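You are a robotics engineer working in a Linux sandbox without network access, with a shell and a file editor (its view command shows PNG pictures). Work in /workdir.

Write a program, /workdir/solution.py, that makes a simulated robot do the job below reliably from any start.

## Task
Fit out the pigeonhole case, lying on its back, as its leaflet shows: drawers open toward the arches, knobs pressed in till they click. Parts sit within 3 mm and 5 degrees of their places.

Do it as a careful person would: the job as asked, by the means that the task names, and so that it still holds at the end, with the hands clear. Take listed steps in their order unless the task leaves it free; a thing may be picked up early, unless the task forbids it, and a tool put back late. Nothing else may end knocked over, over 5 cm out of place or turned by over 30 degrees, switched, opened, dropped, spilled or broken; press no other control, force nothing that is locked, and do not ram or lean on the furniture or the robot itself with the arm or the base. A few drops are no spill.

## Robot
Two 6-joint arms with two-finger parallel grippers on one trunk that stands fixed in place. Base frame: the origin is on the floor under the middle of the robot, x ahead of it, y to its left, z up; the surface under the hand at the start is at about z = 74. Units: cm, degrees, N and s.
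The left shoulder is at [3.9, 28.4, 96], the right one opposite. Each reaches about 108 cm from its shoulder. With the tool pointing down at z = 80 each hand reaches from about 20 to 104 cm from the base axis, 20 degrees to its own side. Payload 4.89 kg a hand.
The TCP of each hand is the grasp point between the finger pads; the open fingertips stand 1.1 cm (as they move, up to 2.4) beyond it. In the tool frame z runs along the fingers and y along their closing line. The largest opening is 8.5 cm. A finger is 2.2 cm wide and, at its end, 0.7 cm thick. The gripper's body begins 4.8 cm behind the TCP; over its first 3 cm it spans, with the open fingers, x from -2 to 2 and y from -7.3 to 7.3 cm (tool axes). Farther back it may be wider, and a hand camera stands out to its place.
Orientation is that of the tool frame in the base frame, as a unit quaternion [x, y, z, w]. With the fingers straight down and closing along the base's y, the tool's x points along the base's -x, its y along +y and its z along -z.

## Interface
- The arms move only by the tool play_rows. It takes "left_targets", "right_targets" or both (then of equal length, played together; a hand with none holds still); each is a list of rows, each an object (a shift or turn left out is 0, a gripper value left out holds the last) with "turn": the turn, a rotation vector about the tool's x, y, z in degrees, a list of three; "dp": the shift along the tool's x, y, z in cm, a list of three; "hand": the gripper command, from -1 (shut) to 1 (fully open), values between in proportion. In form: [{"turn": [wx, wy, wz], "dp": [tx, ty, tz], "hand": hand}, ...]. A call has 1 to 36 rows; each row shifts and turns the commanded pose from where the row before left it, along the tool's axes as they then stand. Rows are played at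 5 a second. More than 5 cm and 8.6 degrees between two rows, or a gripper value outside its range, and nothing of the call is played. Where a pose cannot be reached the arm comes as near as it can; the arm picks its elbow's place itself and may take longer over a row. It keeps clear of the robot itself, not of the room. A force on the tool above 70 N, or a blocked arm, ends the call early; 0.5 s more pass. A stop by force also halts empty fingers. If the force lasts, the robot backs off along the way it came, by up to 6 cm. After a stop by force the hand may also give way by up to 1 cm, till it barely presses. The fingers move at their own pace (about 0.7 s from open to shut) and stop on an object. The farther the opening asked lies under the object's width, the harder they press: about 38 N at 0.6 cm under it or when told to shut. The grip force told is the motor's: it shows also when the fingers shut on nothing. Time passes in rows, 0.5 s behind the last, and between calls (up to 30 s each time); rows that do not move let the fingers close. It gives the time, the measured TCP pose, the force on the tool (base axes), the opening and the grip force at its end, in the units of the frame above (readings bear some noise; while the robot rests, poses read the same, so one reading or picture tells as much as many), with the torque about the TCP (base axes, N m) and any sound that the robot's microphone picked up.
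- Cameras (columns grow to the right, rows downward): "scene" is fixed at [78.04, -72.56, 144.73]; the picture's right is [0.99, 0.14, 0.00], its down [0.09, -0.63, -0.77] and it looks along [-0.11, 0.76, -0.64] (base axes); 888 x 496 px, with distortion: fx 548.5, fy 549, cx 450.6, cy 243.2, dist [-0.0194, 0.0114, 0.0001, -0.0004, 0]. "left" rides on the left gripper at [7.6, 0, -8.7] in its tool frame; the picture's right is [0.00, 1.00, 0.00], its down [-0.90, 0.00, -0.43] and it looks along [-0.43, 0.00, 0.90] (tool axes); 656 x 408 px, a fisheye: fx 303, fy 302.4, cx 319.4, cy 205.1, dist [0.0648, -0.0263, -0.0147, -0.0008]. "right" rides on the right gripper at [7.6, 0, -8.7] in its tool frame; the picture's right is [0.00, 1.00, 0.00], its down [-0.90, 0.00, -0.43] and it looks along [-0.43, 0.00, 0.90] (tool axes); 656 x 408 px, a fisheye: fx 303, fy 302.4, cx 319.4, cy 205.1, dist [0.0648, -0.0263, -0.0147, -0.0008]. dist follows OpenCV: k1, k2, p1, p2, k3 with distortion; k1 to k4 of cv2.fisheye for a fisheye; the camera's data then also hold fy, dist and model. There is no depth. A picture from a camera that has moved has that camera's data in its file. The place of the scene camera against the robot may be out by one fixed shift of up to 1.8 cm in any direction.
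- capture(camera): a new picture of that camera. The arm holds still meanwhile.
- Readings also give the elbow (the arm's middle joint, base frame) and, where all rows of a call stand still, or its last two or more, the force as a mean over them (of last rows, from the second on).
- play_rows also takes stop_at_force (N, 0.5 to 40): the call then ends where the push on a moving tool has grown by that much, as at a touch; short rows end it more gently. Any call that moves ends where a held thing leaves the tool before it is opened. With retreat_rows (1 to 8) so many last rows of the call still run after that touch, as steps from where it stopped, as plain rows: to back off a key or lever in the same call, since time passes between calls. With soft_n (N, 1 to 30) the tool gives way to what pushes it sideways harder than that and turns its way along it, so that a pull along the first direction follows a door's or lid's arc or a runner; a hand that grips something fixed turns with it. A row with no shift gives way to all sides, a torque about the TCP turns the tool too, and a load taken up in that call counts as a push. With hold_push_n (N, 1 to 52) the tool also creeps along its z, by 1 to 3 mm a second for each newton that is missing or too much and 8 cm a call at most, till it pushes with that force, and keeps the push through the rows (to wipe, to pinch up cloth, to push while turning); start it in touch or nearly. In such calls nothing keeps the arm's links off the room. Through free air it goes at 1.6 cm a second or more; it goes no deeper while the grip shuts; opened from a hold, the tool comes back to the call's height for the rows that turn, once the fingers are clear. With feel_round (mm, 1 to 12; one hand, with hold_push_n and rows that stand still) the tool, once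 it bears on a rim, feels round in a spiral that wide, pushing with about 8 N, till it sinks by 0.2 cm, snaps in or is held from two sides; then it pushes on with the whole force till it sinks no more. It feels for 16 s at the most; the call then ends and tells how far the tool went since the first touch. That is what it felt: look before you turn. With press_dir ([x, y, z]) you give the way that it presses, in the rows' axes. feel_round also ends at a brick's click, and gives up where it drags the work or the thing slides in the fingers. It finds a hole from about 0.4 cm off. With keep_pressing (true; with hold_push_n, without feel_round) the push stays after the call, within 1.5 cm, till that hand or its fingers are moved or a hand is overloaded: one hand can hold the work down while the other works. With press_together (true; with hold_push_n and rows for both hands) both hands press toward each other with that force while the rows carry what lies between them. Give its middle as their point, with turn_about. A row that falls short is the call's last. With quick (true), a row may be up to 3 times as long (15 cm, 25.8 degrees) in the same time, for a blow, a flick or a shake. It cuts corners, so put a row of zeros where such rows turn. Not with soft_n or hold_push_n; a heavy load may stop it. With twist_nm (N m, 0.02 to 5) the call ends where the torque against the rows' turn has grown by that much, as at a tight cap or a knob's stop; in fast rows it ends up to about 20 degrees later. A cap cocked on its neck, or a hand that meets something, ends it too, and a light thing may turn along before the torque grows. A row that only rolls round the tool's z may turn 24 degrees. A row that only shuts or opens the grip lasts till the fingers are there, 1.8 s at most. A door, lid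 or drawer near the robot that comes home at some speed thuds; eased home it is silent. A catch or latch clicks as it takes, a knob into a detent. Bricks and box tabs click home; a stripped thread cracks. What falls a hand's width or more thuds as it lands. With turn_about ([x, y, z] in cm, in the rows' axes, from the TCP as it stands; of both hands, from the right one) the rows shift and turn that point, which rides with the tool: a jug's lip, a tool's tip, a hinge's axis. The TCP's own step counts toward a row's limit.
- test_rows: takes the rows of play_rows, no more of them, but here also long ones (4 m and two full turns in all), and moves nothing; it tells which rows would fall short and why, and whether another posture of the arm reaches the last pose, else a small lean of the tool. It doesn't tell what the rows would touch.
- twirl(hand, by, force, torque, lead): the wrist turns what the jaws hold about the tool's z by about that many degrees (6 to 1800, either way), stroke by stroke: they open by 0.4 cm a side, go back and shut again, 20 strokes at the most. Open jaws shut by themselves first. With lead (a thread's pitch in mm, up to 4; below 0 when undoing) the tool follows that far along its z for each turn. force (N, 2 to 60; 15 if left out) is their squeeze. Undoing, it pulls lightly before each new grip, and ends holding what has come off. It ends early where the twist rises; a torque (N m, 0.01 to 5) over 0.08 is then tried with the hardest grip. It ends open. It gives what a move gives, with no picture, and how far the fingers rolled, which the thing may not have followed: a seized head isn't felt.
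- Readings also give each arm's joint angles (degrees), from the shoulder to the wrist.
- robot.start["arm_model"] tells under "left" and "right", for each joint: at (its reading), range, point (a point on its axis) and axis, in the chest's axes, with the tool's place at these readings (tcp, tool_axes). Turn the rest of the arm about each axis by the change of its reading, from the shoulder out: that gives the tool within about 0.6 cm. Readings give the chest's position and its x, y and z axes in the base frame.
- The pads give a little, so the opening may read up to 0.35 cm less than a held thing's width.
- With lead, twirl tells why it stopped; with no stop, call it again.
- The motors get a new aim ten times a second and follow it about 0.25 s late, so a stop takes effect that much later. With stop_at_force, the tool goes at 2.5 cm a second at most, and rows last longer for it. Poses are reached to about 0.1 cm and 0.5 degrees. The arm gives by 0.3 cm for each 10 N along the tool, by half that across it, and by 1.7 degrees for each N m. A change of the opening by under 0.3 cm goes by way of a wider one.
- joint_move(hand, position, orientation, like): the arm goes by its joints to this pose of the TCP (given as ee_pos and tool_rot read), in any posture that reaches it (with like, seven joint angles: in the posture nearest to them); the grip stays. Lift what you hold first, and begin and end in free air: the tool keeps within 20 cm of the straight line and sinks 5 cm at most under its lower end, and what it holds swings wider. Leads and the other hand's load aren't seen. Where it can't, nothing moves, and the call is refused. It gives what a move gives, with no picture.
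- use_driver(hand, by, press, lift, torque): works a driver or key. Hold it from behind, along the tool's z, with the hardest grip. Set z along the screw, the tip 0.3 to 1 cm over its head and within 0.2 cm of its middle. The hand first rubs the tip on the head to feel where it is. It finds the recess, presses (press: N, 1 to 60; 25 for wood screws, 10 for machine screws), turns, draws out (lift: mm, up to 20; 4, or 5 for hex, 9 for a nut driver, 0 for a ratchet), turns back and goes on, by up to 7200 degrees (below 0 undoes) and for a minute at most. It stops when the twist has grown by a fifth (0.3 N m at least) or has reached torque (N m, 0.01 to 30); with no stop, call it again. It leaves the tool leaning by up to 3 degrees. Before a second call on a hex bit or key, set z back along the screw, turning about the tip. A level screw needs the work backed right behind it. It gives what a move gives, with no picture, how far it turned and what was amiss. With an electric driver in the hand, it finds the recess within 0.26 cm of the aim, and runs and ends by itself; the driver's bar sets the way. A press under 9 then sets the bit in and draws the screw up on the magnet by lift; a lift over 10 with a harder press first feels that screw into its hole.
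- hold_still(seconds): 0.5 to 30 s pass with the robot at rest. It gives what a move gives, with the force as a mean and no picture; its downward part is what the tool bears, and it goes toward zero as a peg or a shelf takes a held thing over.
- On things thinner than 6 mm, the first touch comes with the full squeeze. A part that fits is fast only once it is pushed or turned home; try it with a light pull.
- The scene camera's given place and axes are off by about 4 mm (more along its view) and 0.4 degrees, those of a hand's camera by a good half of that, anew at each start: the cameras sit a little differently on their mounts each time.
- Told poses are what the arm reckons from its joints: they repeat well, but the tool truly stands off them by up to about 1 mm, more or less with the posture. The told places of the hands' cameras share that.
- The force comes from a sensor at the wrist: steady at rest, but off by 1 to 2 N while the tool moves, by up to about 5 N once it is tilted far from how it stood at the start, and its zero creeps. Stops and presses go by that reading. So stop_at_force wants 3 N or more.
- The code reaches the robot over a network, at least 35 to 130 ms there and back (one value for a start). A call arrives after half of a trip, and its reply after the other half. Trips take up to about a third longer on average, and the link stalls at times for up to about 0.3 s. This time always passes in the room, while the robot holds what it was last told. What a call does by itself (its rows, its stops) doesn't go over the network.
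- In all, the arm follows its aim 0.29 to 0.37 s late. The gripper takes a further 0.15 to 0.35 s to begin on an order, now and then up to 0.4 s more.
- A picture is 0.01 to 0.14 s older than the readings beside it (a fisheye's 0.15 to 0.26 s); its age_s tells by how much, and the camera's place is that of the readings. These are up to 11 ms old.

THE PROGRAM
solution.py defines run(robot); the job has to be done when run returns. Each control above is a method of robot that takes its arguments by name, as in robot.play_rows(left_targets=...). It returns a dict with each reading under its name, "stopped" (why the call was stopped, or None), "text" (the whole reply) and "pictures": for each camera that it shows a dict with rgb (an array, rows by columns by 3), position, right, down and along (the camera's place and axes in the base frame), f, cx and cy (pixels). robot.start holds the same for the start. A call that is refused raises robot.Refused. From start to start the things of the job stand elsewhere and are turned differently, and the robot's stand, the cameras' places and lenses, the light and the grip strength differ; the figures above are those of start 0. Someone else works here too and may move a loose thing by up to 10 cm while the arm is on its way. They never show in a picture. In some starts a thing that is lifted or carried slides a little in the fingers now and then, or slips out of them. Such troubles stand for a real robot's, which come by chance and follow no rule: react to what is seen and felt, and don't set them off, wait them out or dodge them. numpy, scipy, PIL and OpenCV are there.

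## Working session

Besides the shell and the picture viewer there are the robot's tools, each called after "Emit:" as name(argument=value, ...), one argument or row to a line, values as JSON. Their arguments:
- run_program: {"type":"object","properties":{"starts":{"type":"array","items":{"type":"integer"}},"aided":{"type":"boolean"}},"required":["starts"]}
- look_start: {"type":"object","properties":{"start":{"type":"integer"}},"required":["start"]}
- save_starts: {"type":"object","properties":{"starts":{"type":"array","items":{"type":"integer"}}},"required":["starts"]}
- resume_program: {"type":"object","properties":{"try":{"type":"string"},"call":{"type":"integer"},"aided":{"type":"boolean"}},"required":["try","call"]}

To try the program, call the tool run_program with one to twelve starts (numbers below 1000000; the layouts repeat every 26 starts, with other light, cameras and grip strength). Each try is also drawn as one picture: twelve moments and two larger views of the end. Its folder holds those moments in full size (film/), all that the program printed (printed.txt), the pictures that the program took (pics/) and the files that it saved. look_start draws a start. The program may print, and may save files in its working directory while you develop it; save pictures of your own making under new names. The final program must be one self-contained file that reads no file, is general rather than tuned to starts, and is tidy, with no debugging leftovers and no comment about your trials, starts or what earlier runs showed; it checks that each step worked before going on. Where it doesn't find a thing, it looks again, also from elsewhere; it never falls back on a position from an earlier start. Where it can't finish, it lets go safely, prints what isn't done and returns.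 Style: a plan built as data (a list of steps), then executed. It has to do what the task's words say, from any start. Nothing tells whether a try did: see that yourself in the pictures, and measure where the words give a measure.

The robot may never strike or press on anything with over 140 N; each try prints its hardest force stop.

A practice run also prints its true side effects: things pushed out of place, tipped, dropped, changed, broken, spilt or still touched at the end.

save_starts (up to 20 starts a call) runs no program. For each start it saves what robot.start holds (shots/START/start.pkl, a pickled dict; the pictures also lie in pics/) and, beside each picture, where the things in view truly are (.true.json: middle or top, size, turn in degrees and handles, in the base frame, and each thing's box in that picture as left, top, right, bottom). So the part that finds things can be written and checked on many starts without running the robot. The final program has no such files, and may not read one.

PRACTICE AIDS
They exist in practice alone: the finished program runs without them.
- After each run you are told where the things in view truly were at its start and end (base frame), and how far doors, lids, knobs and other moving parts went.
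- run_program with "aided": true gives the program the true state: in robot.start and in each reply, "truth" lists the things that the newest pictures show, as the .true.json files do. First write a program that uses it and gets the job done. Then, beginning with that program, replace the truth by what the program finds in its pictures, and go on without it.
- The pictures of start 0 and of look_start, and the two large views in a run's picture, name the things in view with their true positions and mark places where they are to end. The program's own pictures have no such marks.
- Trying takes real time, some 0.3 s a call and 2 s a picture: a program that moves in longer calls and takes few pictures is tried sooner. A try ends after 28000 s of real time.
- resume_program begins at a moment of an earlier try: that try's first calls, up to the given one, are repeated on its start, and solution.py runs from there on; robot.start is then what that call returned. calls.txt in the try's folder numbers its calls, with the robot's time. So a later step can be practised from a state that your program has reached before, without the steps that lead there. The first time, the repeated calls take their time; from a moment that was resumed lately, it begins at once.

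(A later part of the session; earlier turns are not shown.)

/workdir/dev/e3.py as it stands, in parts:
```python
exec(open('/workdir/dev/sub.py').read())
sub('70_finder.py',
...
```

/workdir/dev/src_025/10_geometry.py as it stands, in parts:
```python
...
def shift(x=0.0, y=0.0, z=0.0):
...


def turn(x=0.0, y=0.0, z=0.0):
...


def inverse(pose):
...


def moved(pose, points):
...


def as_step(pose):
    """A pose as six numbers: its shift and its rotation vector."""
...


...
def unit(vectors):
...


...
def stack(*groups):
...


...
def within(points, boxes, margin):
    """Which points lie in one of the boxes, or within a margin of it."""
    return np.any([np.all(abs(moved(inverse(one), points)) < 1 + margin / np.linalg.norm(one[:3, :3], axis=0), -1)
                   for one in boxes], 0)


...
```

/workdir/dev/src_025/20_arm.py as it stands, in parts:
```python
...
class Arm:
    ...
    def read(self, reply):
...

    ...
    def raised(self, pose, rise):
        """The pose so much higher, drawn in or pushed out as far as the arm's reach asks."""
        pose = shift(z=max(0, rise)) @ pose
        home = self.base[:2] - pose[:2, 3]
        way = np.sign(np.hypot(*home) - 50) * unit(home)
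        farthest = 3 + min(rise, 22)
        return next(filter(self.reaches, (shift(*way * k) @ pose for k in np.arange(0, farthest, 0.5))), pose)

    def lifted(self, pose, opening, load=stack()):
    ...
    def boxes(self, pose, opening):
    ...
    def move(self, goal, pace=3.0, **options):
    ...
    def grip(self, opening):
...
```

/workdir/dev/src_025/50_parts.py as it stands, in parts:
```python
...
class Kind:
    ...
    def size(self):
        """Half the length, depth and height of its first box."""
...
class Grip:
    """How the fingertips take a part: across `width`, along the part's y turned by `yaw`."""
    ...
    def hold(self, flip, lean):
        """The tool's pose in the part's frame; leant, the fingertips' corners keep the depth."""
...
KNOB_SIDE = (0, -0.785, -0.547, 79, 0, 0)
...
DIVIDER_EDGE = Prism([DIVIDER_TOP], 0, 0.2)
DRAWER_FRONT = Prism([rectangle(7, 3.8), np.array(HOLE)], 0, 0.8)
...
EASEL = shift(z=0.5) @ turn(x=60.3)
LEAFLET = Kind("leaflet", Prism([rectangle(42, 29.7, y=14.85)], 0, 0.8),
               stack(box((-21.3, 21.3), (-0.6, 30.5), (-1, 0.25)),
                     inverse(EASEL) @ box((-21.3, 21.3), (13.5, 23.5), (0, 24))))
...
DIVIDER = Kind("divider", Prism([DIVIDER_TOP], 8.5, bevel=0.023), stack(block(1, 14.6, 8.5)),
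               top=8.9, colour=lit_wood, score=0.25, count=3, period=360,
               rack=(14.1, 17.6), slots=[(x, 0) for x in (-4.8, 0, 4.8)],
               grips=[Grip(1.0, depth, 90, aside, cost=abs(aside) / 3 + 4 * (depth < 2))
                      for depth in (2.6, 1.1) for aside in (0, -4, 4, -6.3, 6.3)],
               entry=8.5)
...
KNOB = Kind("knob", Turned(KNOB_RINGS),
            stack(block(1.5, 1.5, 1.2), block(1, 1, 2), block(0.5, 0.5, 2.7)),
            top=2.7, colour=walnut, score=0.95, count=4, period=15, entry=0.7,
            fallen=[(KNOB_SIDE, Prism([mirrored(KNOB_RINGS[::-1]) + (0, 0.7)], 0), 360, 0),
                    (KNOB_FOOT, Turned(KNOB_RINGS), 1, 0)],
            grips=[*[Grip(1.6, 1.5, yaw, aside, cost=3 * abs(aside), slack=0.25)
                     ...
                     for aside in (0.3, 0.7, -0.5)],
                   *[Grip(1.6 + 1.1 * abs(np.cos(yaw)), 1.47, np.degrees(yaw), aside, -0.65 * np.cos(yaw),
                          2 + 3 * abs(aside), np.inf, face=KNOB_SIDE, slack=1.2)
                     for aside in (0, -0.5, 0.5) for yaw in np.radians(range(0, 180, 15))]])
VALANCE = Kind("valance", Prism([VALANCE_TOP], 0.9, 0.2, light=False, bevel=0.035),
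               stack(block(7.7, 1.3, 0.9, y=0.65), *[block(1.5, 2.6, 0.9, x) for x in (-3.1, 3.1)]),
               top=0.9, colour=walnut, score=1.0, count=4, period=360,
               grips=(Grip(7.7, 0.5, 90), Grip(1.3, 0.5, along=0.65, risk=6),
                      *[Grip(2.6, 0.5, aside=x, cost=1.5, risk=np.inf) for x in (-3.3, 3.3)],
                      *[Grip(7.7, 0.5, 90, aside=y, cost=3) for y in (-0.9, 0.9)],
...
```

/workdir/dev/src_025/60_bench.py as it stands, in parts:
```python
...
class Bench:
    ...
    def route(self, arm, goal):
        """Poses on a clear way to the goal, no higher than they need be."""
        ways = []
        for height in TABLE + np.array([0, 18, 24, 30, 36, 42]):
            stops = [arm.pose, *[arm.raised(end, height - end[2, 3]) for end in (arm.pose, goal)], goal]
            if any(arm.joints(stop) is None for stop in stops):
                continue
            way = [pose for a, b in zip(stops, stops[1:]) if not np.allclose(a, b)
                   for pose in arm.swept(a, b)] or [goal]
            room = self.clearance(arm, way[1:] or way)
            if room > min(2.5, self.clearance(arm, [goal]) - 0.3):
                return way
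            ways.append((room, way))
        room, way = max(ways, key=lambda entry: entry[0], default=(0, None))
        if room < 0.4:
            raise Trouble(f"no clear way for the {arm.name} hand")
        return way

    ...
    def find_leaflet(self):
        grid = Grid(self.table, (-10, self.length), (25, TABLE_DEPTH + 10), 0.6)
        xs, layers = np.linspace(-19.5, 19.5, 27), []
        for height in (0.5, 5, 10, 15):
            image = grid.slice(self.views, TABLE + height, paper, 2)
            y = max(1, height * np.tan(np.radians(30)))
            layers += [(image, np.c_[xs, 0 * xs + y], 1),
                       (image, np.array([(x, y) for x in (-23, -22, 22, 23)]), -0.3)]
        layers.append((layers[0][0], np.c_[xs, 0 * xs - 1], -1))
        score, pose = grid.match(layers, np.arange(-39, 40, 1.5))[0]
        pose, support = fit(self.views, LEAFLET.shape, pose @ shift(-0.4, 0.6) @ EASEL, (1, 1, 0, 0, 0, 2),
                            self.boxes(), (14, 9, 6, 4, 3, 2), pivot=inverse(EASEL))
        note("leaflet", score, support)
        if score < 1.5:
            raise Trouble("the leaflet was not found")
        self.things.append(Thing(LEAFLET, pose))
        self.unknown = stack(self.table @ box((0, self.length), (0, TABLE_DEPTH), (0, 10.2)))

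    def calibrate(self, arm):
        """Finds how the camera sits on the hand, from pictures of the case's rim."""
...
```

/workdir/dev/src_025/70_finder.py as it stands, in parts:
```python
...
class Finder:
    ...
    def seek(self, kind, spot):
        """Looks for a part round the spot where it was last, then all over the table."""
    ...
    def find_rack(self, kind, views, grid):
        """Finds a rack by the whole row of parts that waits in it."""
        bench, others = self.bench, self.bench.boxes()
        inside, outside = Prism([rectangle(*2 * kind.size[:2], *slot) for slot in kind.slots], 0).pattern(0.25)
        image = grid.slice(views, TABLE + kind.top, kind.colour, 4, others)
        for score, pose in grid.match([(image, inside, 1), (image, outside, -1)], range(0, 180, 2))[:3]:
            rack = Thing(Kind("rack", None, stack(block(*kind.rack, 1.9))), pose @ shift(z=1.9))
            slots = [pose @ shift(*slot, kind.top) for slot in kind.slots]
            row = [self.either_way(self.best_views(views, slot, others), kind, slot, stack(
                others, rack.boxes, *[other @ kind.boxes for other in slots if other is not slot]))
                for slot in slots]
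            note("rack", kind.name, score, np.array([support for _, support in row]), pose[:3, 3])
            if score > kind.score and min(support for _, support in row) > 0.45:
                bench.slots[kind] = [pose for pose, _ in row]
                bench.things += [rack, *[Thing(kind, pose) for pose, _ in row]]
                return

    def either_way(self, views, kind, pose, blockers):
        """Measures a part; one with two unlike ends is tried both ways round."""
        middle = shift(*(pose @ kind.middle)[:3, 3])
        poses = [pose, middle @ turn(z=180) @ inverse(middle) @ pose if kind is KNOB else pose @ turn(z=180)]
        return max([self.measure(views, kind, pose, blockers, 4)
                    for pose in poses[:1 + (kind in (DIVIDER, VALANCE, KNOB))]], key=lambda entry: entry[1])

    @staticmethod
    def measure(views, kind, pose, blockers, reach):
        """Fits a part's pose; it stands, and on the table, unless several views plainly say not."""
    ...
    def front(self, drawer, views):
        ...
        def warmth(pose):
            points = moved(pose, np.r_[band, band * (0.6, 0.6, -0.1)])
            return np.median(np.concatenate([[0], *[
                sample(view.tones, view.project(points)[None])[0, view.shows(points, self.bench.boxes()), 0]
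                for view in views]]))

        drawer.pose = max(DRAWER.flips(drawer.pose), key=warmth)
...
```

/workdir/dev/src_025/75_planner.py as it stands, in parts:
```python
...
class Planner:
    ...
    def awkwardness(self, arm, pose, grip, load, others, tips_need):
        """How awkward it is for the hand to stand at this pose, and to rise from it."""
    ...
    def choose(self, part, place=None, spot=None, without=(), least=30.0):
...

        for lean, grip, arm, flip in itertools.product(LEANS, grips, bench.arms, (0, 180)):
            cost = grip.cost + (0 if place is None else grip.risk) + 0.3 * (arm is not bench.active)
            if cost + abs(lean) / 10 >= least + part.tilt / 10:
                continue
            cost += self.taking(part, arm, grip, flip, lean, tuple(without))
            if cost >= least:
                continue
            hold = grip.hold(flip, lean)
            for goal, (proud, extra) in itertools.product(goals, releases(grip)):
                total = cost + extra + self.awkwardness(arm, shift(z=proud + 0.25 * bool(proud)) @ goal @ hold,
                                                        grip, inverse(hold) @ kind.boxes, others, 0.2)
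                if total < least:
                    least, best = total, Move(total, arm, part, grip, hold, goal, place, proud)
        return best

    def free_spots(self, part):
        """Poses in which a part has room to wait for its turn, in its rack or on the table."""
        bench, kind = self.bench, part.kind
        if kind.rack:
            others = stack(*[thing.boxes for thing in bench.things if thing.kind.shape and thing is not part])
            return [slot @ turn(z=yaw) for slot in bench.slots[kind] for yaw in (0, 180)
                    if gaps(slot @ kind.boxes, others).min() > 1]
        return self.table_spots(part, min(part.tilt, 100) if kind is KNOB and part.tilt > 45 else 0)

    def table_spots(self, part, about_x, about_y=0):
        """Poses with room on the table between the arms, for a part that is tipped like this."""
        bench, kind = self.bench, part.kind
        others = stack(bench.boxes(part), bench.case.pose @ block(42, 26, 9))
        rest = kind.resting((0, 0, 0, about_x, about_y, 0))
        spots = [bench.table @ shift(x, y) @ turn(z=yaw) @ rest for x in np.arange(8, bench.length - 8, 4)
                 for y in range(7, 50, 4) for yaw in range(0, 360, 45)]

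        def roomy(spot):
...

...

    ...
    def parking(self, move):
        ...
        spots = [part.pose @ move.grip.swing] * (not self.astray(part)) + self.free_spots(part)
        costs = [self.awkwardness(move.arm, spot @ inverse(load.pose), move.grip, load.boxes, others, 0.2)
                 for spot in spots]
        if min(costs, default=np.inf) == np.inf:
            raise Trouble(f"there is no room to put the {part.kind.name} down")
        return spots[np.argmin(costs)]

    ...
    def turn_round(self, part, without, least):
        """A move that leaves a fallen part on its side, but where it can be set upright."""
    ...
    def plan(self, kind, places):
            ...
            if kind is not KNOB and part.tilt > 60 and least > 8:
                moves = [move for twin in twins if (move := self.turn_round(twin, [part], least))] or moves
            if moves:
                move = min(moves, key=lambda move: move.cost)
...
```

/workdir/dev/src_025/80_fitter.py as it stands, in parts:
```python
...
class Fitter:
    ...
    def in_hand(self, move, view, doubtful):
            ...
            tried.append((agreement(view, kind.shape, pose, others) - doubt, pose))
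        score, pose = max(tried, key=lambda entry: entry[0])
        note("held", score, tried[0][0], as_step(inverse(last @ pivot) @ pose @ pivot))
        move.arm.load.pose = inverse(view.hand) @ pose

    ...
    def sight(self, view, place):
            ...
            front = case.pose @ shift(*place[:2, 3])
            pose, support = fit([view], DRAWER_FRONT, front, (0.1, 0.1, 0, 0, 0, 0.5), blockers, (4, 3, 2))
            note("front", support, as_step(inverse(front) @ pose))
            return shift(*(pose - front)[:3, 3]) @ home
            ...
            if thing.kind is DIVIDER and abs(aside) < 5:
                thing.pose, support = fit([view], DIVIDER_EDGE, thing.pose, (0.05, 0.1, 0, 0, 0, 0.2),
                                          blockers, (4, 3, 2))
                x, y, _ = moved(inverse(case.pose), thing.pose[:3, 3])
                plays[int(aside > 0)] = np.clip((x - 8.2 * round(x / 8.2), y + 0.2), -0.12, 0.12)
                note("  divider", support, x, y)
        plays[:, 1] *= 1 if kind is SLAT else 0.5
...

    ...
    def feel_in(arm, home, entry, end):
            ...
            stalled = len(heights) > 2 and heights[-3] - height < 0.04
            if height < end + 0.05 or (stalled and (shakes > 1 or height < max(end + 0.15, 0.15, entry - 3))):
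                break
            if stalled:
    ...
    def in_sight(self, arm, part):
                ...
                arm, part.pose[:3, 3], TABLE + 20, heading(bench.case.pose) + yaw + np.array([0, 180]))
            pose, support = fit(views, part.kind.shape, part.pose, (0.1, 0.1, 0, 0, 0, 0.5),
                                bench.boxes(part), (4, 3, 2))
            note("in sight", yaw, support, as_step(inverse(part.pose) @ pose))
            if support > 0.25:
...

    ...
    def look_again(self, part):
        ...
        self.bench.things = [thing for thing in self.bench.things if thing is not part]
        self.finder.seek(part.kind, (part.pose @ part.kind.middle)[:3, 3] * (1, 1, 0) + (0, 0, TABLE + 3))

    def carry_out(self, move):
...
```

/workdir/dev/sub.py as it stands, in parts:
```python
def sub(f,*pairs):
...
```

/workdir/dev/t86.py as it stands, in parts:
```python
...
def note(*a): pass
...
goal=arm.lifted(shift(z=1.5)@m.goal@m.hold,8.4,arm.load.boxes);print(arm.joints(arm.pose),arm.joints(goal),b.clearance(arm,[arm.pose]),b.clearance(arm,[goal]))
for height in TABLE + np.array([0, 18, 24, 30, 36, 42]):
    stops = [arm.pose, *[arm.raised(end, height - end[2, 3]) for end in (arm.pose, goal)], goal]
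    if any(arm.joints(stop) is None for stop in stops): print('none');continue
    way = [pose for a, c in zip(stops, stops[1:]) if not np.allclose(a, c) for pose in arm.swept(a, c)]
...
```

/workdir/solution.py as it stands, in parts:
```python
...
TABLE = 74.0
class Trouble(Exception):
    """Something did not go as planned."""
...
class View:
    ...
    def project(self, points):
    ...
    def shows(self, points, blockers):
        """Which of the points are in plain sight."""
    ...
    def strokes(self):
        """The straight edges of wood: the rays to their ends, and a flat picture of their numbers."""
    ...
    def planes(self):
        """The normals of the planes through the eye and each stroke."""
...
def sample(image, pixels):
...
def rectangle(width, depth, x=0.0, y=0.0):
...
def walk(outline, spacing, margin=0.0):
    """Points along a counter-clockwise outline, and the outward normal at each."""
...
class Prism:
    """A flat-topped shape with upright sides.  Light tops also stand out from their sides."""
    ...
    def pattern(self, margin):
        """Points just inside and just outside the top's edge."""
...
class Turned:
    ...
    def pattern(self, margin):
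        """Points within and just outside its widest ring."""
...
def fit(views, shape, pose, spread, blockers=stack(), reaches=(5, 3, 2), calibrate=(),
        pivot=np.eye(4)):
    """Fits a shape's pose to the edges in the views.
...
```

```bash
cd /workdir && cat src/30_view.py src/40_shapes.py src/45_rods.py; awk 'length>104 && $0 !~ /^ *note\(/ {print FILENAME":"FNR": "length}' src/*.py
```

```text
# ---------------------------------------------------------------------------- pictures

FLAT, FLAT_FOCAL = np.array([450, 300]), 300    # half the size of a straightened picture; its lens


class View:
    """A picture of a hand's camera, with the hand's pose at that moment."""

    def __init__(self, picture, arm):
        self.arm, self.hand, self.opening = arm, arm.pose, arm.opening
        self.focal = np.array([picture["f"], picture["fy"]])
        self.centre = np.array([picture["cx"], picture["cy"]])
        self.lens = np.array(picture["dist"], float)
        self.rgb = np.asarray(picture["rgb"])

    @staticmethod
    def told_pose(picture):
        pose = shift(*picture["position"])
        pose[:3, :3] = np.array([picture["right"], picture["down"], picture["along"]]).T
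        return pose

    @property
    def pose(self):
        return self.hand @ self.arm.mount

    @property
    def eye(self):
        return self.pose[:3, 3]

    def project(self, points):
        local = moved(inverse(self.pose), points)
        radius = np.hypot(local[..., 0], local[..., 1]) + 1e-9
        angle = np.minimum(np.arctan2(radius, local[..., 2]), 1.25)
        bent = angle * np.polyval([*self.lens[::-1], 1], angle ** 2)
        return local[..., :2] * (bent / radius)[..., None] * self.focal + self.centre

    def rays(self, pixels):
        """Unit directions, in the camera's frame, through the given pixels."""
        flat = (np.asarray(pixels, float) - self.centre) / self.focal
        bent = np.linalg.norm(flat, axis=-1, keepdims=True) + 1e-9
        table = np.linspace(0, 1.15, 200)
        angle = np.interp(bent, table * np.polyval([*self.lens[::-1], 1], table ** 2), table)
        return np.concatenate([flat / bent * np.sin(angle), np.cos(angle)], -1)

    def smooth(self):
        return cv2.GaussianBlur(self.rgb.astype(np.float32), (0, 0), 0.7)

    def usable(self):
        """1 where the picture shows the room, 0 on the gripper and outside the lens."""
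        height, width = self.rgb.shape[:2]
        pixels = np.mgrid[1.5:width:4, 1.5:height:4].T
        rays = self.rays(pixels.reshape(-1, 2))
        mount = self.arm.mount
        free = ~hidden(mount[:3, 3], moved(mount, 30 * rays), hand_boxes(round(self.opening, 1))[:9])
        free = (free & (rays[:, 2] > 0.53)).reshape(pixels.shape[:2]).astype(np.float32)
        return cv2.resize(cv2.erode(free, np.ones((3, 3))), (width, height))

    def shows(self, points, blockers):
        """Which of the points are in plain sight."""
        return ((sample(self.usable, self.project(points)[None])[0] > 0.99)
                & ~hidden(self.eye, points, blockers))

    def tones(self):
        """How warm, green and light each pixel is, against the table's blue."""
        red, green, blue = cv2.split(np.log(self.smooth + 4))
        tones = cv2.merge([red - blue, green - (red + blue) / 2, (red + green + blue) / 3])
        room = tones[::4, ::4][self.usable[::4, ::4] > 0.9]
        room = room[room[:, 2] > np.percentile(room[:, 2], 10)]
        return tones - np.median(room[room[:, 0] < np.percentile(room[:, 0], 6) + 0.08], axis=0)

    def strokes(self):
        """The straight edges of wood: the rays to their ends, and a flat picture of their numbers."""
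        def rays(pixels):
            flat = (pixels - FLAT) / FLAT_FOCAL
            return unit(np.dstack([flat, np.ones(flat.shape[:2])])) @ self.pose[:3, :3].T

        pixels = self.project(self.eye + rays(np.mgrid[:2 * FLAT[0], :2 * FLAT[1]].T))
        usable = sample(self.usable, pixels) > 0.9
        warm = cv2.dilate(sample(self.tones[..., 0], pixels), np.ones((5, 5))) * usable
        ends = cv2.createLineSegmentDetector(quant=1.5).detect(sample(self.rgb[..., 0], pixels))[0]
        ends = ends.reshape(-1, 2, 2)
        lengths = np.linalg.norm(ends[:, 0] - ends[:, 1], axis=1)
        keep = (sample(warm, ends.mean(1)[None])[0] > 0.45) & (lengths > 12)
        ends, numbers = ends[keep][np.argsort(lengths[keep])], usable - np.int32(2)
        for number, (a, b) in enumerate(np.int32(16 * ends)):
            cv2.line(numbers, a, b, number, 3, shift=4)
        return rays(ends), numbers

    def planes(self):
        """The normals of the planes through the eye and each stroke."""
        return unit(np.cross(*self.strokes[0].swapaxes(0, 1)))

    def drawn(self, points, ways):
        """Whether a stroke runs through each point in its direction, and whether it is in view."""
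        local = moved(inverse(self.pose), points)
        flat = FLAT_FOCAL * local[..., :2] / np.maximum(local[..., 2:], 0.1) + FLAT
        x, y = np.moveaxis(np.rint(flat).clip(0, 2 * FLAT - 1).astype(int), -1, 0)
        number = self.strokes[1][y, x]
        if not len(self.planes):
            return number > 0, number > -2
        return (number >= 0) & (abs(np.sum(self.planes[number] * ways, -1)) < 0.07), number > -2


def sample(image, pixels):
    pixels = np.asarray(pixels, np.float32)
    return cv2.remap(image, pixels[..., 0], pixels[..., 1], cv2.INTER_LINEAR)


def ramp(values, low, high):
    return np.clip((values - low) / (high - low), 0, 1)


def table_top(warm, green, light):
    """For the table's colour, against the floor's and the wall's; wood may lie anywhere."""
    return np.interp(warm, [0.1, 0.2, 0.5, 0.7], [1, -1, -1, 0])


def orange(warm, green, light):
    return 2 * ramp(warm, 0.65, 0.85) * ramp(green, 0.04, 0.1) - 1


def lit_wood(warm, green, light):
    return np.clip(light + warm / 2, 0, 1.1) * ramp(warm, 0.15, 0.35)


def walnut(warm, green, light):
    """1 for dark wood, -1 for the table and the mat, 0 for what else may stand before it."""
    wood = ramp(warm, 0.2, 0.36)
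    return wood * ramp(green + 0.1 * np.maximum(light, -0.2), 0.035, 0.005) + wood - 1


def paper(warm, green, light):
    return 2 * ramp(light, 0.15, 0.35) * ramp(warm, 0.12, 0.2) * ramp(warm, 0.65, 0.5) - 1


class Grid:
    """A level raster in a frame of its own."""

    def __init__(self, frame, xs, ys, cell):
        self.frame, self.cell = frame, cell
        self.xy = np.mgrid[xs[0]:xs[1]:cell, ys[0]:ys[1]:cell].T
        self.shape = self.xy.shape[:2]

    def points(self, z):
        return moved(self.frame, np.dstack([self.xy, np.full(self.shape, z - self.frame[2, 3])]))

    def slice(self, views, z, colour, steep=4, blockers=stack()):
        """What the views together show of a colour at this height; steep looks count most."""
        points = self.points(z)
        coarse = points[1::3, 1::3]
        total, weights = np.zeros(self.shape, np.float32), 0.03
        for view in views:
            pixels = view.project(points)
            free = ~hidden(view.eye, coarse.reshape(-1, 3), blockers).reshape(coarse.shape[:2])
            weight = (sample(view.usable, pixels) * unit(view.eye - points)[..., 2] ** steep
                      * cv2.resize(np.float32(free), self.shape[::-1]) ** 3)
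            total += weight * colour(*cv2.split(sample(view.tones, pixels)))
            weights = weights + weight
        return (total / weights).astype(np.float32)

    def match(self, layers, yaws, apart=2.0):
        """The places where a pattern fits, best first, as (score, pose).

        Each layer is a slice, the pattern's points on it, and the weight of their mean.
        """
        best, best_yaw = np.full(self.shape, -9, np.float32), np.zeros(self.shape)
        for yaw in yaws:
            score = 0
            for image, points, weight in layers:
                cells = np.rint(points @ turn(z=-yaw)[:2, :2] / self.cell).astype(int)
                reach = abs(cells).max(0)
                kernel = np.zeros(2 * reach[::-1] + 1, np.float32)
                np.add.at(kernel, tuple((cells + reach).T[::-1]), weight / len(cells))
                score = score + cv2.filter2D(image, -1, kernel, borderType=cv2.BORDER_CONSTANT)
            best_yaw[score > best] = yaw
            best = np.maximum(best, score)
        peaks = best >= cv2.dilate(best, np.ones((2 * int(apart / self.cell) + 1,) * 2))
        order = np.argsort(-best[peaks])[:24]
        return [(score, self.frame @ shift(*xy) @ turn(z=yaw)) for score, xy, yaw
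                in zip(best[peaks][order], self.xy[peaks][order], best_yaw[peaks][order])]


# ------------------------------------------------------------------------------ shapes
# Every thing's frame has its origin in the middle of its top face, with z upward.

UP = np.array([0.0, 0.0, 1.0])


def rectangle(width, depth, x=0.0, y=0.0):
    return np.array([(-1, -1), (1, -1), (1, 1), (-1, 1)]) * (width / 2, depth / 2) + (x, y)


def mirrored(right_half):
    """An outline from its right half, which is listed from front to back."""
    return np.r_[right_half, np.array(right_half)[::-1] * (-1, 1)]


def inset(outline, margin):
    """A counter-clockwise outline, drawn in by a margin all round."""
    after = unit(np.roll(outline, -1, 0) - outline)[:, ::-1] * (-1, 1)
    before = np.roll(after, 1, 0)
    return outline + margin * (before + after) / (1 + np.sum(before * after, 1, keepdims=True))


def walk(outline, spacing, margin=0.0):
    """Points along a counter-clockwise outline, and the outward normal at each."""
    points, normals = [], []
    for a, b in zip(outline, np.roll(outline, -1, 0)):
        length = np.linalg.norm(b - a)
        count = max(1, round((length - 2 * margin) / spacing), 3 * bool(margin and length > 0.5))
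        if length > 2 * margin:
            way = (b - a) / length
            points += [a + way * (margin + (length - 2 * margin) * (k + 0.5) / count)
                       for k in range(count)]
            normals += [(way[1], -way[0])] * count
    return np.array(points), np.array(normals)


def level(xy, z=0.0):
    return np.c_[xy, np.full(len(xy), z)]


class Prism:
    """A flat-topped shape with upright sides.  Light tops also stand out from their sides."""

    def __init__(self, outlines, height, spacing=0.3, light=True, bevel=0.0):
        outlines = [inset(outline, bevel) for outline in outlines]
        self.outlines, self.height, self.light = outlines, height, light
        walks = [walk(outline, spacing, 0.08) for outline in outlines]
        self.points, self.normals = (level(np.concatenate(part)) for part in zip(*walks))
        hull = cv2.convexHull(np.float32(outlines[0]))[:, 0]
        ways = level(unit(np.roll(hull, -1, 0) - hull))
        self.corners = [([*corner, -depth], np.cross(before, UP), np.cross(after, UP))
                        for corner, before, after in zip(hull, np.roll(ways, 1, 0), ways)
                        for depth in np.arange(0.25, height - 0.1, spacing)
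                        if np.cross(before, after)[2] > 0.7]

    def pattern(self, margin):
        """Points just inside and just outside the top's edge."""
        return [(self.points + side * margin * self.normals)[:, :2] for side in (-1, 1)]

    def edges(self, eye):
        """The edges that show from the eye: points, directions and which way is out."""
        facing = np.sum(unit(eye - self.points) * self.normals, 1)
        side = facing * self.height / (np.linalg.norm(eye - self.points, axis=1) + self.height)
        above, below = eye[2] > 0, eye[2] < -self.height
        top = ((side >= 0.001) != above) | (self.light & (side > 0.01))
        foot = (side >= 0.001) != below
        along = np.cross(UP, self.normals)
        lower = [(self.points[foot] - self.height * UP, along[foot], self.normals[foot] - UP)]
        if self.corners:
            points, first, second = np.array(self.corners).swapaxes(0, 1)
            rim = np.sum((eye - points) * first, 1) * np.sum((eye - points) * second, 1) < 0
            lower.append((points[rim], 0 * points[rim] + UP, (first + second)[rim]))
        lower = [np.concatenate(part) for part in zip(*lower)]
        crossings = eye + (lower[0] - eye) * eye[2] / (eye[2] - lower[0][:, 2:])
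        free = [not above or cv2.pointPolygonTest(np.float32(self.outlines[0]), (x, y), True) < 0.005
                for x, y, _ in crossings]
        upper = self.points, along, self.normals + UP * (not above)
        return [np.concatenate([high[top], low[free]]) for high, low in zip(upper, lower)]


class Turned:
    """A round shape, given by the radius and the height of its rings from the top down."""

    light = False

    def __init__(self, rings):
        self.radii, self.heights = np.array(rings, float).T
        around = np.concatenate([np.linspace(0, 2 * np.pi, round(60 * radius), False)
                                 for radius in self.radii])
        radii, heights = np.repeat(rings, np.rint(60 * self.radii).astype(int), 0).T
        self.normals = level(np.c_[np.cos(around), np.sin(around)])
        self.points = radii[:, None] * self.normals + heights[:, None] * UP

    def radius(self, heights):
        return np.interp(-heights, -self.heights, self.radii, 0, 0)

    def pattern(self, margin):
        """Points within and just outside its widest ring."""
        return [self.normals[:, :2] * (self.radii.max() + side * margin) for side in (-1, 1.5)]

    def edges(self, eye):
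        """Its outline: where lines of sight graze its rings, or the flanks between them."""
        heights = np.tile(np.arange(-0.05, self.heights[-1] + 0.02, -0.1), 2)
        radii = self.radius(heights)
        slopes = (self.radius(heights + 0.01) - radii) / 0.01
        grazing = (radii + slopes * (eye[2] - heights)) / np.hypot(*eye[:2])
        around = (np.arctan2(eye[1], eye[0])
                  + np.repeat((-1, 1), len(heights) // 2) * np.arccos(grazing.clip(-1, 1)))
        normals = level(np.c_[np.cos(around), np.sin(around)])
        points = np.r_[self.points, radii[:, None] * normals + heights[:, None] * UP]
        along = np.r_[np.cross(UP, self.normals), slopes[:, None] * normals + UP]
        sights = points[:, None] + np.linspace(-3, 3, 120)[:, None] * unit(eye - points)[:, None]
        rim = np.all(np.hypot(sights[..., 0], sights[..., 1]) > self.radius(sights[..., 2]) - 0.003, 1)
        rim[len(self.points):] &= abs(grazing) < 1
        return points[rim], along[rim], np.r_[self.normals, normals][rim]


def find_edges(view, shape, pose, blockers, reach):
    """Looks across each edge of the shape, `reach` pixels either way, for it in the picture.

    Returns the edge's points, and in the picture: where they are, the way across, and
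    the contrast there.
    """
    points, along, out = shape.edges(moved(inverse(pose), view.eye))
    shown = view.shows(moved(pose, points), blockers)
    points, along, out = points[shown], along[shown], out[shown]
    pixels = view.project(moved(pose, points))
    if not len(points):
        return points, pixels, pixels, np.zeros(0)
    tangent = unit(view.project(moved(pose, points + 0.01 * along)) - pixels)
    across = tangent[:, ::-1] * (1, -1)
    outward = view.project(moved(pose, points + 0.01 * out)) - pixels
    across *= np.sign(np.sum(across * outward, 1))[:, None]
    offsets = np.arange(-reach - 1.5, reach + 1.6, 0.5)
    probes = pixels[:, None] + offsets[:, None] * across[:, None]
    profile = sum(sample(view.smooth, probes + k * tangent[:, None]) for k in (-1.2, 0, 1.2)) / 3
    drop, offsets = profile[:, :-4] - profile[:, 4:], offsets[2:-2]
    contrast = np.linalg.norm(drop, axis=2) / np.sqrt(3)
    if shape.light:
        contrast = np.where((points[:, 2:] == 0) & (drop[..., 0] < 0), 0.3, 1) * contrast
    peak = (contrast[:, 1:-1] >= contrast[:, :-2]) & (contrast[:, 1:-1] > contrast[:, 2:])
    liking = peak * np.sqrt(contrast[:, 1:-1]) * np.exp(-0.5 * (offsets[1:-1] / reach) ** 2)
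    rows, best = np.arange(len(points)), liking.argmax(1) + 1
    before, at, after = (contrast[rows, best + k] for k in (-1, 0, 1))
    offset = offsets[best] + 0.25 * ((after - before) / (2 * at - before - after + 1e-6)).clip(-2, 2)
    return points, pixels + offset[:, None] * across, across, at * peak.any(1)


def agreement(view, shape, pose, blockers):
    """The share of a shape's edges that the picture shows, lengthwise and crosswise alike."""
    points, seen, across, contrast = find_edges(view, shape, pose, blockers, 2.5)
    miss = np.sum((view.project(moved(pose, points)) - seen) * across, 1)
    shares = ramp(contrast, 2, 8) / (1 + miss ** 4) @ across ** 2 / (np.sum(across ** 2, 0) + 1)
    return shares.mean()


def fit(views, shape, pose, spread, blockers=stack(), reaches=(5, 3, 2), calibrate=(),
        pivot=np.eye(4)):
    """Fits a shape's pose to the edges in the views.

    `spread` tells how far the pose may be off along and about the axes of `pivot` (0: not
    at all).  The camera mounts of the arms in `calibrate` are fitted along.  Returns the
    pose and the share of the edges that the pictures bear out.
    """
    spread = np.r_[spread, [0.4, 0.4, 0.4, 0.5, 0.5, 0.5] * len(calibrate)]
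    mounts, free = [arm.mount for arm in calibrate], np.flatnonzero(spread)

    def placed(values):
        steps = np.zeros(len(spread))
        steps[free] = values * spread[free]
        for k, arm in enumerate(calibrate):
            arm.mount = mounts[k] @ as_pose(steps[6 * k + 6:6 * k + 12])
        return pose @ pivot @ as_pose(steps[:6]) @ inverse(pivot)

    def misses(values):
        guess = placed(values)
        return np.concatenate([np.sum((view.project(moved(guess, points)) - seen) * across, 1)
                               for view, (points, seen, across, _) in zip(views, edges)])

    values, ones = np.zeros(len(free)), np.eye(len(free))
    for reach in reaches:
        edges = [find_edges(view, shape, placed(values), blockers, reach) for view in views]
        weights = ramp(np.concatenate([[], *[edge[3] for edge in edges]]), 2, 12)
        if weights.sum() < 8:
            return placed(0 * values), 0.0
        miss = misses(values)
        slopes = np.stack([misses(values + 0.01 * one) - miss for one in ones], 1) / 0.01
        change = 0 * values
        for _ in range(12):
            pull = slopes.T * weights / (1 + ((miss + slopes @ change) / (0.2 * reach)) ** 2)
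            change = -np.linalg.solve(pull @ slopes + ones, pull @ miss + values)
        values = values + change
    return placed(values), float(np.mean((abs(misses(values)) < 0.9) & (weights > 0.2)))


# ----------------------------------------------------------- boxes that lie any way round

def find_rods(views, spot, radius, known):
    """Straight edges in space round a spot, by their ends: where strokes of three views meet."""
    found = []
    for view in views:
        rays, rods, numbers = view.strokes[0], [np.zeros((0, 2, 3))], [np.zeros(0, int)]
        for other in [other for other in views if other is not view]:
            depths = other.planes @ (other.eye - view.eye) / (rays @ other.planes.T)
            ends = view.eye + depths.swapaxes(1, 2)[..., None] * rays[:, None]
            middles, lengths = ends.mean(2), np.linalg.norm(ends[:, :, 0] - ends[:, :, 1], axis=2)
            spans = np.sum(other.strokes[0].prod(1), 1)
            overlap = np.einsum("nmi,mei->nme", unit(middles - other.eye), other.strokes[0]).min(2) > spans
            fair = (overlap & (abs(view.planes @ other.planes.T) < 0.97) & (abs(lengths - 8.5) < 7)
                    & np.all(abs(ends[..., 2] - TABLE - 9) < 9.3, 2)
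                    & (np.linalg.norm((middles - spot)[..., :2], axis=2) < radius))
            rods.append(ends[fair])
            numbers.append(np.nonzero(fair)[0])
        rods, numbers = np.concatenate(rods), np.concatenate(numbers)
        spans = rods[:, 1:] - rods[:, :1]
        points = rods[:, :1] + np.linspace(0.1, 0.9, 5)[:, None] * spans
        votes = sum(other.drawn(points, unit(spans))[0].mean(1) for other in views)
        order = np.argsort(-votes)
        best = order[np.unique(numbers[order], return_index=True)[1]]
        best = best[(votes[best] > 2.7) & (within(points[best], known, 0.25).mean(1) < 0.7)]
        found += [((votes[k] - 2) ** 2 * np.linalg.norm(spans[k]), rods[k]) for k in best]
    found.sort(key=lambda entry: -entry[0])
    return np.reshape([rod for _, rod in found[:450]], (-1, 2, 3))


def boxes_on(rods, size):
    """The middles' poses of all boxes of this half size that have two of the rods for edges."""
    middles, spans = rods.mean(1), rods[:, 1] - rods[:, 0]
    ways, halves = unit(spans), np.linalg.norm(spans, axis=1) / 2
    i, j = np.nonzero((abs(ways @ ways.T) < 0.07) & (halves[:, None] > halves))
    third = unit(np.cross(ways[i], ways[j]))
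    axes = np.stack([ways[i], np.cross(third, ways[i]), third], 2)
    x, y, z = np.einsum("nij,ni->jn", axes, middles[j] - middles[i])
    found = []
    for order, side in itertools.product(map(list, itertools.permutations(range(3))), (1, -1)):
        a, b, c = size[order]
        fair = ((abs(abs(x) - a) + halves[i] < a + 0.6) & (abs(abs(y) - b) + halves[j] < b + 0.6)
                & (abs(abs(z - side * c) - c) < 0.25))
        offsets = np.c_[x - np.sign(x) * a, np.sign(y) * b, 0 * z + side * c][fair]
        poses = np.tile(np.eye(4), (len(offsets), 1, 1))
        poses[:, :3, order] = axes[fair]
        poses[:, :3, 3] = middles[i[fair]] + np.einsum("nij,nj->ni", axes[fair], offsets)
        poses[:, :3, 0] *= np.linalg.det(poses)[:, None]
        found.append(poses[poses[:, 2, 3] - abs(poses[:, 2, :3]) @ size > TABLE - 0.4])
    return stack(*found)


def outlined(views, middles, size, known):
    """For each such box, the share of its edges that strokes run along."""
    marks = np.array([np.roll((along, a, b), axis) for axis in range(3)
                      for along in np.linspace(-1, 1, 2 * int(size[axis]) + 3)[1:-1]
                      for a in (-1, 1) for b in (-1, 1)])
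    faces, axes = marks * (abs(marks) == 1), middles[:, :3, :3].swapaxes(1, 2)
    points, ways = marks * size @ axes + middles[:, None, :3, 3], (1 - abs(faces)) @ axes
    own, hits, count = ~within(points, known, 0.15), 0, 30
    for view in views:
        eyes = np.einsum("nij,nj->ni", axes, view.eye - middles[:, :3, 3]) / size
        facing = own & ((eyes[:, None] * faces).max(2) > 1)
        drawn, shown = view.drawn(points, ways)
        hits, count = hits + np.sum(drawn & facing, 1), count + np.sum(shown & facing, 1)
    return hits / count


src/10_geometry.py:97: 114
src/20_arm.py:93: 110
src/45_rods.py:13: 107
src/50_parts.py:196: 106
src/60_bench.py:185: 107
src/70_finder.py:103: 111
src/70_finder.py:120: 109
src/70_finder.py:122: 108
src/70_finder.py:156: 108
src/75_planner.py:88: 111
src/75_planner.py:98: 110
src/75_planner.py:108: 106
src/75_planner.py:128: 106
src/75_planner.py:169: 107
src/80_fitter.py:136: 107
src/80_fitter.py:177: 110
src/80_fitter.py:305: 106
```

```bash
cd /workdir && export OMP_NUM_THREADS=1 && cat > dev/e.py <<'E'
exec(open('/workdir/dev/sub.py').read())
sub('10_geometry.py',('''    return np.any([np.all(abs(moved(inverse(one), points)) < 1 + margin / np.linalg.norm(one[:3, :3], axis=0), -1)
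                   for one in boxes], 0)
''','''    limits = 1 + margin / np.linalg.norm(boxes[:, :3, :3], axis=1)
    return np.any([np.all(abs(moved(inverse(one), points)) < limit, -1)
                   for one, limit in zip(boxes, limits)], 0)
'''))
sub('20_arm.py',('''        farthest = 3 + min(rise, 22)
        return next(filter(self.reaches, (shift(*way * k) @ pose for k in np.arange(0, farthest, 0.5))), pose)
''','''        shifted = (shift(*way * k) @ pose for k in np.arange(0, 3 + min(rise, 22), 0.5))
        return next(filter(self.reaches, shifted), pose)
'''))
sub('45_rods.py',('''            overlap = np.einsum("nmi,mei->nme", unit(middles - other.eye), other.strokes[0]).min(2) > spans
            fair = (overlap & (abs(view.planes @ other.planes.T) < 0.97) & (abs(lengths - 8.5) < 7)
                    & np.all(abs(ends[..., 2] - TABLE - 9) < 9.3, 2)
''','''            nearness = np.einsum("nmi,mei->nme", unit(middles - other.eye), other.strokes[0])
            fair = ((nearness.min(2) > spans) & (abs(view.planes @ other.planes.T) < 0.97)
                    & (abs(lengths - 8.5) < 7) & np.all(abs(ends[..., 2] - TABLE - 9) < 9.3, 2)
'''))
sub('50_parts.py',('''                   *[Grip(1.6 + 1.1 * abs(np.cos(yaw)), 1.47, np.degrees(yaw), aside, -0.65 * np.cos(yaw),
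                          2 + 3 * abs(aside), np.inf, face=KNOB_SIDE, slack=1.2)
''','''                   *[Grip(1.6 + 1.1 * abs(np.cos(yaw)), 1.47, np.degrees(yaw), aside,
                          -0.65 * np.cos(yaw), 2 + 3 * abs(aside), np.inf, face=KNOB_SIDE, slack=1.2)
'''))
sub('60_bench.py',('''        pose, support = fit(self.views, LEAFLET.shape, pose @ shift(-0.4, 0.6) @ EASEL, (1, 1, 0, 0, 0, 2),
                            self.boxes(), (14, 9, 6, 4, 3, 2), pivot=inverse(EASEL))
        note("leaflet", score, support)
        if score < 1.5:
            raise Trouble("the leaflet was not found")
''','''        if score < 1.5:
            raise Trouble("the leaflet was not found")
        pose, _ = fit(self.views, LEAFLET.shape, pose @ shift(-0.4, 0.6) @ EASEL, (1, 1, 0, 0, 0, 2),
                      self.boxes(), (14, 9, 6, 4, 3, 2), pivot=inverse(EASEL))
        note("leaflet", score, _)
'''),('''        for height in TABLE + np.array([0, 18, 24, 30, 36, 42]):
            stops = [arm.pose, *[arm.raised(end, height - end[2, 3]) for end in (arm.pose, goal)], goal]
''','''        for via, height in itertools.product(([], [arm.rest]), (0, 18, 24, 30, 36, 42)):
            leave, arrive = (arm.raised(end, TABLE + height - end[2, 3]) for end in (arm.pose, goal))
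            stops = [arm.pose, leave, *via, arrive, goal]
'''),('''"""Poses on a clear way to the goal, no higher than they need be."""''','''"""Poses on a clear way to the goal, no higher and no longer than it need be."""'''))
sub('70_finder.py',('''        inside, outside = Prism([rectangle(*2 * kind.size[:2], *slot) for slot in kind.slots], 0).pattern(0.25)
''','''        tops = [rectangle(*2 * kind.size[:2], *slot) for slot in kind.slots]
        inside, outside = Prism(tops, 0).pattern(0.25)
'''),('''        middle = shift(*(pose @ kind.middle)[:3, 3])
        poses = [pose, middle @ turn(z=180) @ inverse(middle) @ pose if kind is KNOB else pose @ turn(z=180)]
        return max([self.measure(views, kind, pose, blockers, 4)
                    for pose in poses[:1 + (kind in (DIVIDER, VALANCE, KNOB))]], key=lambda entry: entry[1])
''','''        poses, middle = [pose], shift(*(pose @ kind.middle)[:3, 3])
        if kind is KNOB:
            poses.append(middle @ turn(z=180) @ inverse(middle) @ pose)
        elif kind in (DIVIDER, VALANCE):
            poses.append(pose @ turn(z=180))
        return max([self.measure(views, kind, pose, blockers, 4) for pose in poses],
                   key=lambda entry: entry[1])
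'''),('''            points = moved(pose, np.r_[band, band * (0.6, 0.6, -0.1)])
            return np.median(np.concatenate([[0], *[
                sample(view.tones, view.project(points)[None])[0, view.shows(points, self.bench.boxes()), 0]
                for view in views]]))
''','''            points, warm = moved(pose, np.r_[band, band * (0.6, 0.6, -0.1)]), [0]
            for view in views:
                shown = view.shows(points, self.bench.boxes())
                warm.extend(sample(view.tones, view.project(points)[None])[0, shown, 0])
            return np.median(warm)
'''))
sub('75_planner.py',('''                total = cost + extra + self.awkwardness(arm, shift(z=proud + 0.25 * bool(proud)) @ goal @ hold,
                                                        grip, inverse(hold) @ kind.boxes, others, 0.2)
''','''                end = shift(z=proud + 0.25 * bool(proud)) @ goal @ hold
                total = cost + extra + self.awkwardness(arm, end, grip, load, others, 0.2)
'''),('''            hold = grip.hold(flip, lean)
            for goal,''','''            hold = grip.hold(flip, lean)
            load = inverse(hold) @ kind.boxes
            for goal,'''),('''            others = stack(*[thing.boxes for thing in bench.things if thing.kind.shape and thing is not part])
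''','''            others = bench.boxes(part, *[thing for thing in bench.things if not thing.kind.shape])
'''),('''        spots = [bench.table @ shift(x, y) @ turn(z=yaw) @ rest for x in np.arange(8, bench.length - 8, 4)
''','''        spots = [bench.table @ shift(x, y) @ turn(z=yaw) @ rest for x in range(8, bench.length - 8, 4)
'''),('''        costs = [self.awkwardness(move.arm, spot @ inverse(load.pose), move.grip, load.boxes, others, 0.2)
                 for spot in spots]
''','''        costs = [self.awkwardness(move.arm, end, move.grip, load.boxes, others, 0.2)
                 for end in stack(spots) @ inverse(load.pose)]
'''),('''                moves = [move for twin in twins if (move := self.turn_round(twin, [part], least))] or moves
''','''                turns = [move for twin in twins if (move := self.turn_round(twin, [part], least))]
                moves = turns or moves
'''))
sub('80_fitter.py',('''            pose, support = fit([view], DRAWER_FRONT, front, (0.1, 0.1, 0, 0, 0, 0.5), blockers, (4, 3, 2))
            note("front", support,''','''            pose, _ = fit([view], DRAWER_FRONT, front, (0.1, 0.1, 0, 0, 0, 0.5), blockers, (4, 3, 2))
            note("front", _,'''),('''                thing.pose, support = fit([view], DIVIDER_EDGE, thing.pose, (0.05, 0.1, 0, 0, 0, 0.2),
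                                          blockers, (4, 3, 2))
''','''                thing.pose, _ = fit([view], DIVIDER_EDGE, thing.pose, (0.05, 0.1, 0, 0, 0, 0.2),
                                    blockers, (4, 3, 2))
'''),('''note("  divider", support,''','''note("  divider", _,'''),
('''            if height < end + 0.05 or (stalled and (shakes > 1 or height < max(end + 0.15, 0.15, entry - 3))):
''','''            far_in = height < max(end + 0.15, 0.15, entry - 3)
            if height < end + 0.05 or (stalled and (shakes > 1 or far_in)):
'''),('''        self.finder.seek(part.kind, (part.pose @ part.kind.middle)[:3, 3] * (1, 1, 0) + (0, 0, TABLE + 3))
''','''        self.finder.seek(part.kind, np.r_[(part.pose @ part.kind.middle)[:2, 3], TABLE + 3])
'''),('''        score, pose = max(tried, key=lambda entry: entry[0])
        note("held", score,''','''        _, pose = max(tried, key=lambda entry: entry[0])
        note("held", _,'''),('''            pose, support = fit(views, part.kind.shape, part.pose, (0.1, 0.1, 0, 0, 0, 0.5),
                                bench.boxes(part), (4, 3, 2))
            note("in sight", yaw, support, as_step(inverse(part.pose) @ pose))''','''            _, support = fit(views, part.kind.shape, part.pose, (0.1, 0.1, 0, 0, 0, 0.5),
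                             bench.boxes(part), (4, 3, 2))
            note("in sight", yaw, support, as_step(inverse(part.pose) @ _))'''))
E
python dev/e.py
cat > dev/final.sh <<'E'
cd /workdir && cat src/*.py | grep -v -E '^ *note\(' | python -c "import sys;sys.stdout.write(sys.stdin.read().rstrip()+'\n')" > solution.py
E
sh dev/final.sh; awk 'length>104 {print FNR": "length}' solution.py; grep -n -i -E "note|start [0-9]|trial|debug" solution.py
cat > dev/unused.py <<'E'
import ast,sys,collections
src=open('/workdir/solution.py').read();T=ast.parse(src)
loads=collections.Counter(n.id for n in ast.walk(T) if isinstance(n,ast.Name) and isinstance(n.ctx,ast.Load))
attrs=collections.Counter(n.attr for n in ast.walk(T) if isinstance(n,ast.Attribute) and isinstance(n.ctx,ast.Load))
for n in T.body:
    if isinstance(n,(ast.FunctionDef,ast.ClassDef)) and not loads[n.name]: print('unused top',n.name)
    if isinstance(n,ast.Assign):
        for t in ast.walk(n.targets[0]):
            if isinstance(t,ast.Name) and not loads[t.id]: print('unused const',t.id)
    if isinstance(n,(ast.Import,ast.ImportFrom)):
        for a in n.names:
            if not loads[a.asname or a.name]: print('unused import',a.name)
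    if isinstance(n,ast.ClassDef):
        for m in n.body:
            if isinstance(m,ast.FunctionDef) and not attrs[m.name] and not m.name.startswith('__'): print('unused method',n.name,m.name)
            if isinstance(m,ast.AnnAssign) and not attrs[m.target.id]: print('unused field',m.target.id)
for n in ast.walk(T):
    if isinstance(n,ast.Attribute) and isinstance(n.ctx,ast.Store) and not attrs[n.attr]: print('unused attr',n.attr)
    if isinstance(n,ast.FunctionDef):
        L={x.id for x in ast.walk(n) if isinstance(x,ast.Name) and isinstance(x.ctx,ast.Load)}
        S={x.id for x in ast.walk(n) if isinstance(x,ast.Name) and isinstance(x.ctx,ast.Store)}|{a.arg for a in n.args.args}
        if S-L-{'_','self'}: print(n.name,S-L-{'_','self'})
E
python dev/unused.py; python -c "exec(open('solution.py').read())"; python dev/t86.py | head -3; (python dev/t27.py 9 > /tmp/a.txt & python dev/t75.py > /tmp/b.txt; wait); cat /tmp/a.txt; tail -16 /tmp/b.txt | cut -c1-170
```

```text
1128:        """Notes where the case stands; what is fitted in it goes along."""
unused top run
table_top {'green', 'light'}
orange {'light'}
lit_wood {'green'}
paper {'green'}
7.632939980328318 [ 62.23 -22.17  82.5 ] [ 66.05 -89.04  75.9 ]
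[ 6.23 43.07 57.59 40.28 89.69  0.26] [-34.94  51.71  59.69  12.88 138.75 106.92] 2.8000000000000185 2.8000000000000265
74.0 28 13 -3.7 [58.35 49.12 15.74] [ 6.   6.   6.   6.   6.   6.   6.   6.   6.  -0.1  6.   6.   6.   4.   6.   6. ] [np.float64(6.0), np.float64(6.0), np.float64(-0.1), np.float64(6.0), np.float64(6.0), np.float64(6.0), np.float64(6.0)]
 [t90 l G7.0,2.0,0.0F 0/0 c1]> [t90 l G7.0,1.3,0.0 40/50 c5]> [t0 l G7.0,1.3,0.0 0/0 c0] 12s
(90, 0) 0  [t90 l G7.0,1.3,0.0 40/50 c5]> [t0 l G7.0,1.3,0.0 0/0 c0] 3s
(90, 0) 120  [t90 l G7.0,2.0,0.0F 0/0 c1]> [t90 l G7.0,1.3,0.0 40/50 c5]> [t0 l G7.0,1.3,0.0 0/0 c0] 13s
(90, 0) 240  [t90 l G7.0,1.3,0.0 40/50 c5]> [t0 l G7.0,1.3,0.0 0/0 c0] 2s
(-90, 0) 0  [t90 l G7.0,1.3,0.0 40/50 c4]> [t0 l G7.0,1.3,0.0 0/0 c0] 3s
(-90, 0) 120  [t90 l G7.0,1.3,0.0 40/50 c5]> [t0 l G7.0,1.3,0.0 0/0 c0] 2s
(-90, 0) 240  [t90 l G7.0,2.0,0.0F 0/0 c1]> [t90 l G7.0,1.3,0.0 40/50 c5]> [t0 l G7.0,1.3,0.0 0/0 c0] 12s
(0, 90) 0  [t90 l G3.8,2.0,0.0F 0/0 c1]> [t90 l G3.8,2.0,0.0F 50/40 c6]> [t0 l G7.0,1.3,0.0 0/0 c0] 17s
(0, 90) 120  [t90 r G3.8,1.1,0.0 60/30 c6]> [t0 r G7.0,1.3,0.0 0/0 c0] 3s
(0, 90) 240  [t90 l G3.8,2.0,0.0F 30/60 c6]> [t0 l G7.0,1.3,0.0 0/0 c0] 2s
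(0, -90) 0  [t90 l G3.8,2.0,0.0F 30/60 c5]> [t0 l G7.0,1.3,0.0 0/0 c0] 2s
(0, -90) 120  [t90 r G3.8,2.0,0.0F 50/40 c7]> [t0 r G7.0,1.3,0.0 0/0 c0] 2s
(0, -90) 240  [t90 l G3.8,2.0,0.0F 40/50 c6]> [t0 l G7.0,1.3,0.0 0/0 c0] 2s
(180, 0) 0  [t180 r G7.0,2.0,0.0F 60/30 c6]> [t90 r G7.0,2.0,0.0F 35/55 c6]> [t0 r G7.0,1.3,0.0 0/0 c0] 7s
(180, 0) 120  [t180 r G7.0,2.0,0.0F 40/50 c6]> [t90 r G7.0,2.0,0.0F 30/60 c7]> [t0 r G7.0,1.3,0.0 0/0 c0] 6s
(180, 0) 240  [t180 r G7.0,2.0,0.0F 35/55 c8]> [t90 r G7.0,2.0,0.0F 30/60 c6]> [t0 r G7.0,1.3,0.0 0/0 c0] 5sTraceback (most recent call last):
  File "/workdir/dev/t27.py", line 19, in <module>
    try: m=P.plan(kind,places)
           ~~~~~~^^^^^^^^^^^^^
  File "/workdir/src/75_planner.py", line 186, in plan
    return self.relay(move.part, move.place, least=move.cost + 1) or move
           ~~~~~~~~~~^^^^^^^^^^^^^^^^^^^^^^^^^^^^^^^^^^^^^^^^^^^^
  File "/workdir/src/75_planner.py", line 138, in relay
    for spot in self.free_spots(part):
                ~~~~~~~~~~~~~~~^^^^^^
  File "/workdir/src/75_planner.py", line 102, in free_spots
    return self.table_spots(part, min(part.tilt, 100) if kind is KNOB and part.tilt > 45 else 0)
           ~~~~~~~~~~~~~~~~^^^^^^^^^^^^^^^^^^^^^^^^^^^^^^^^^^^^^^^^^^^^^^^^^^^^^^^^^^^^^^^^^^^^^
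  File "/workdir/src/75_planner.py", line 109, in table_spots
    spots = [bench.table @ shift(x, y) @ turn(z=yaw) @ rest for x in range(8, bench.length - 8, 4)
                                                                     ~~~~~^^^^^^^^^^^^^^^^^^^^^^^^
TypeError: 'numpy.float64' object cannot be interpreted as an integer
```

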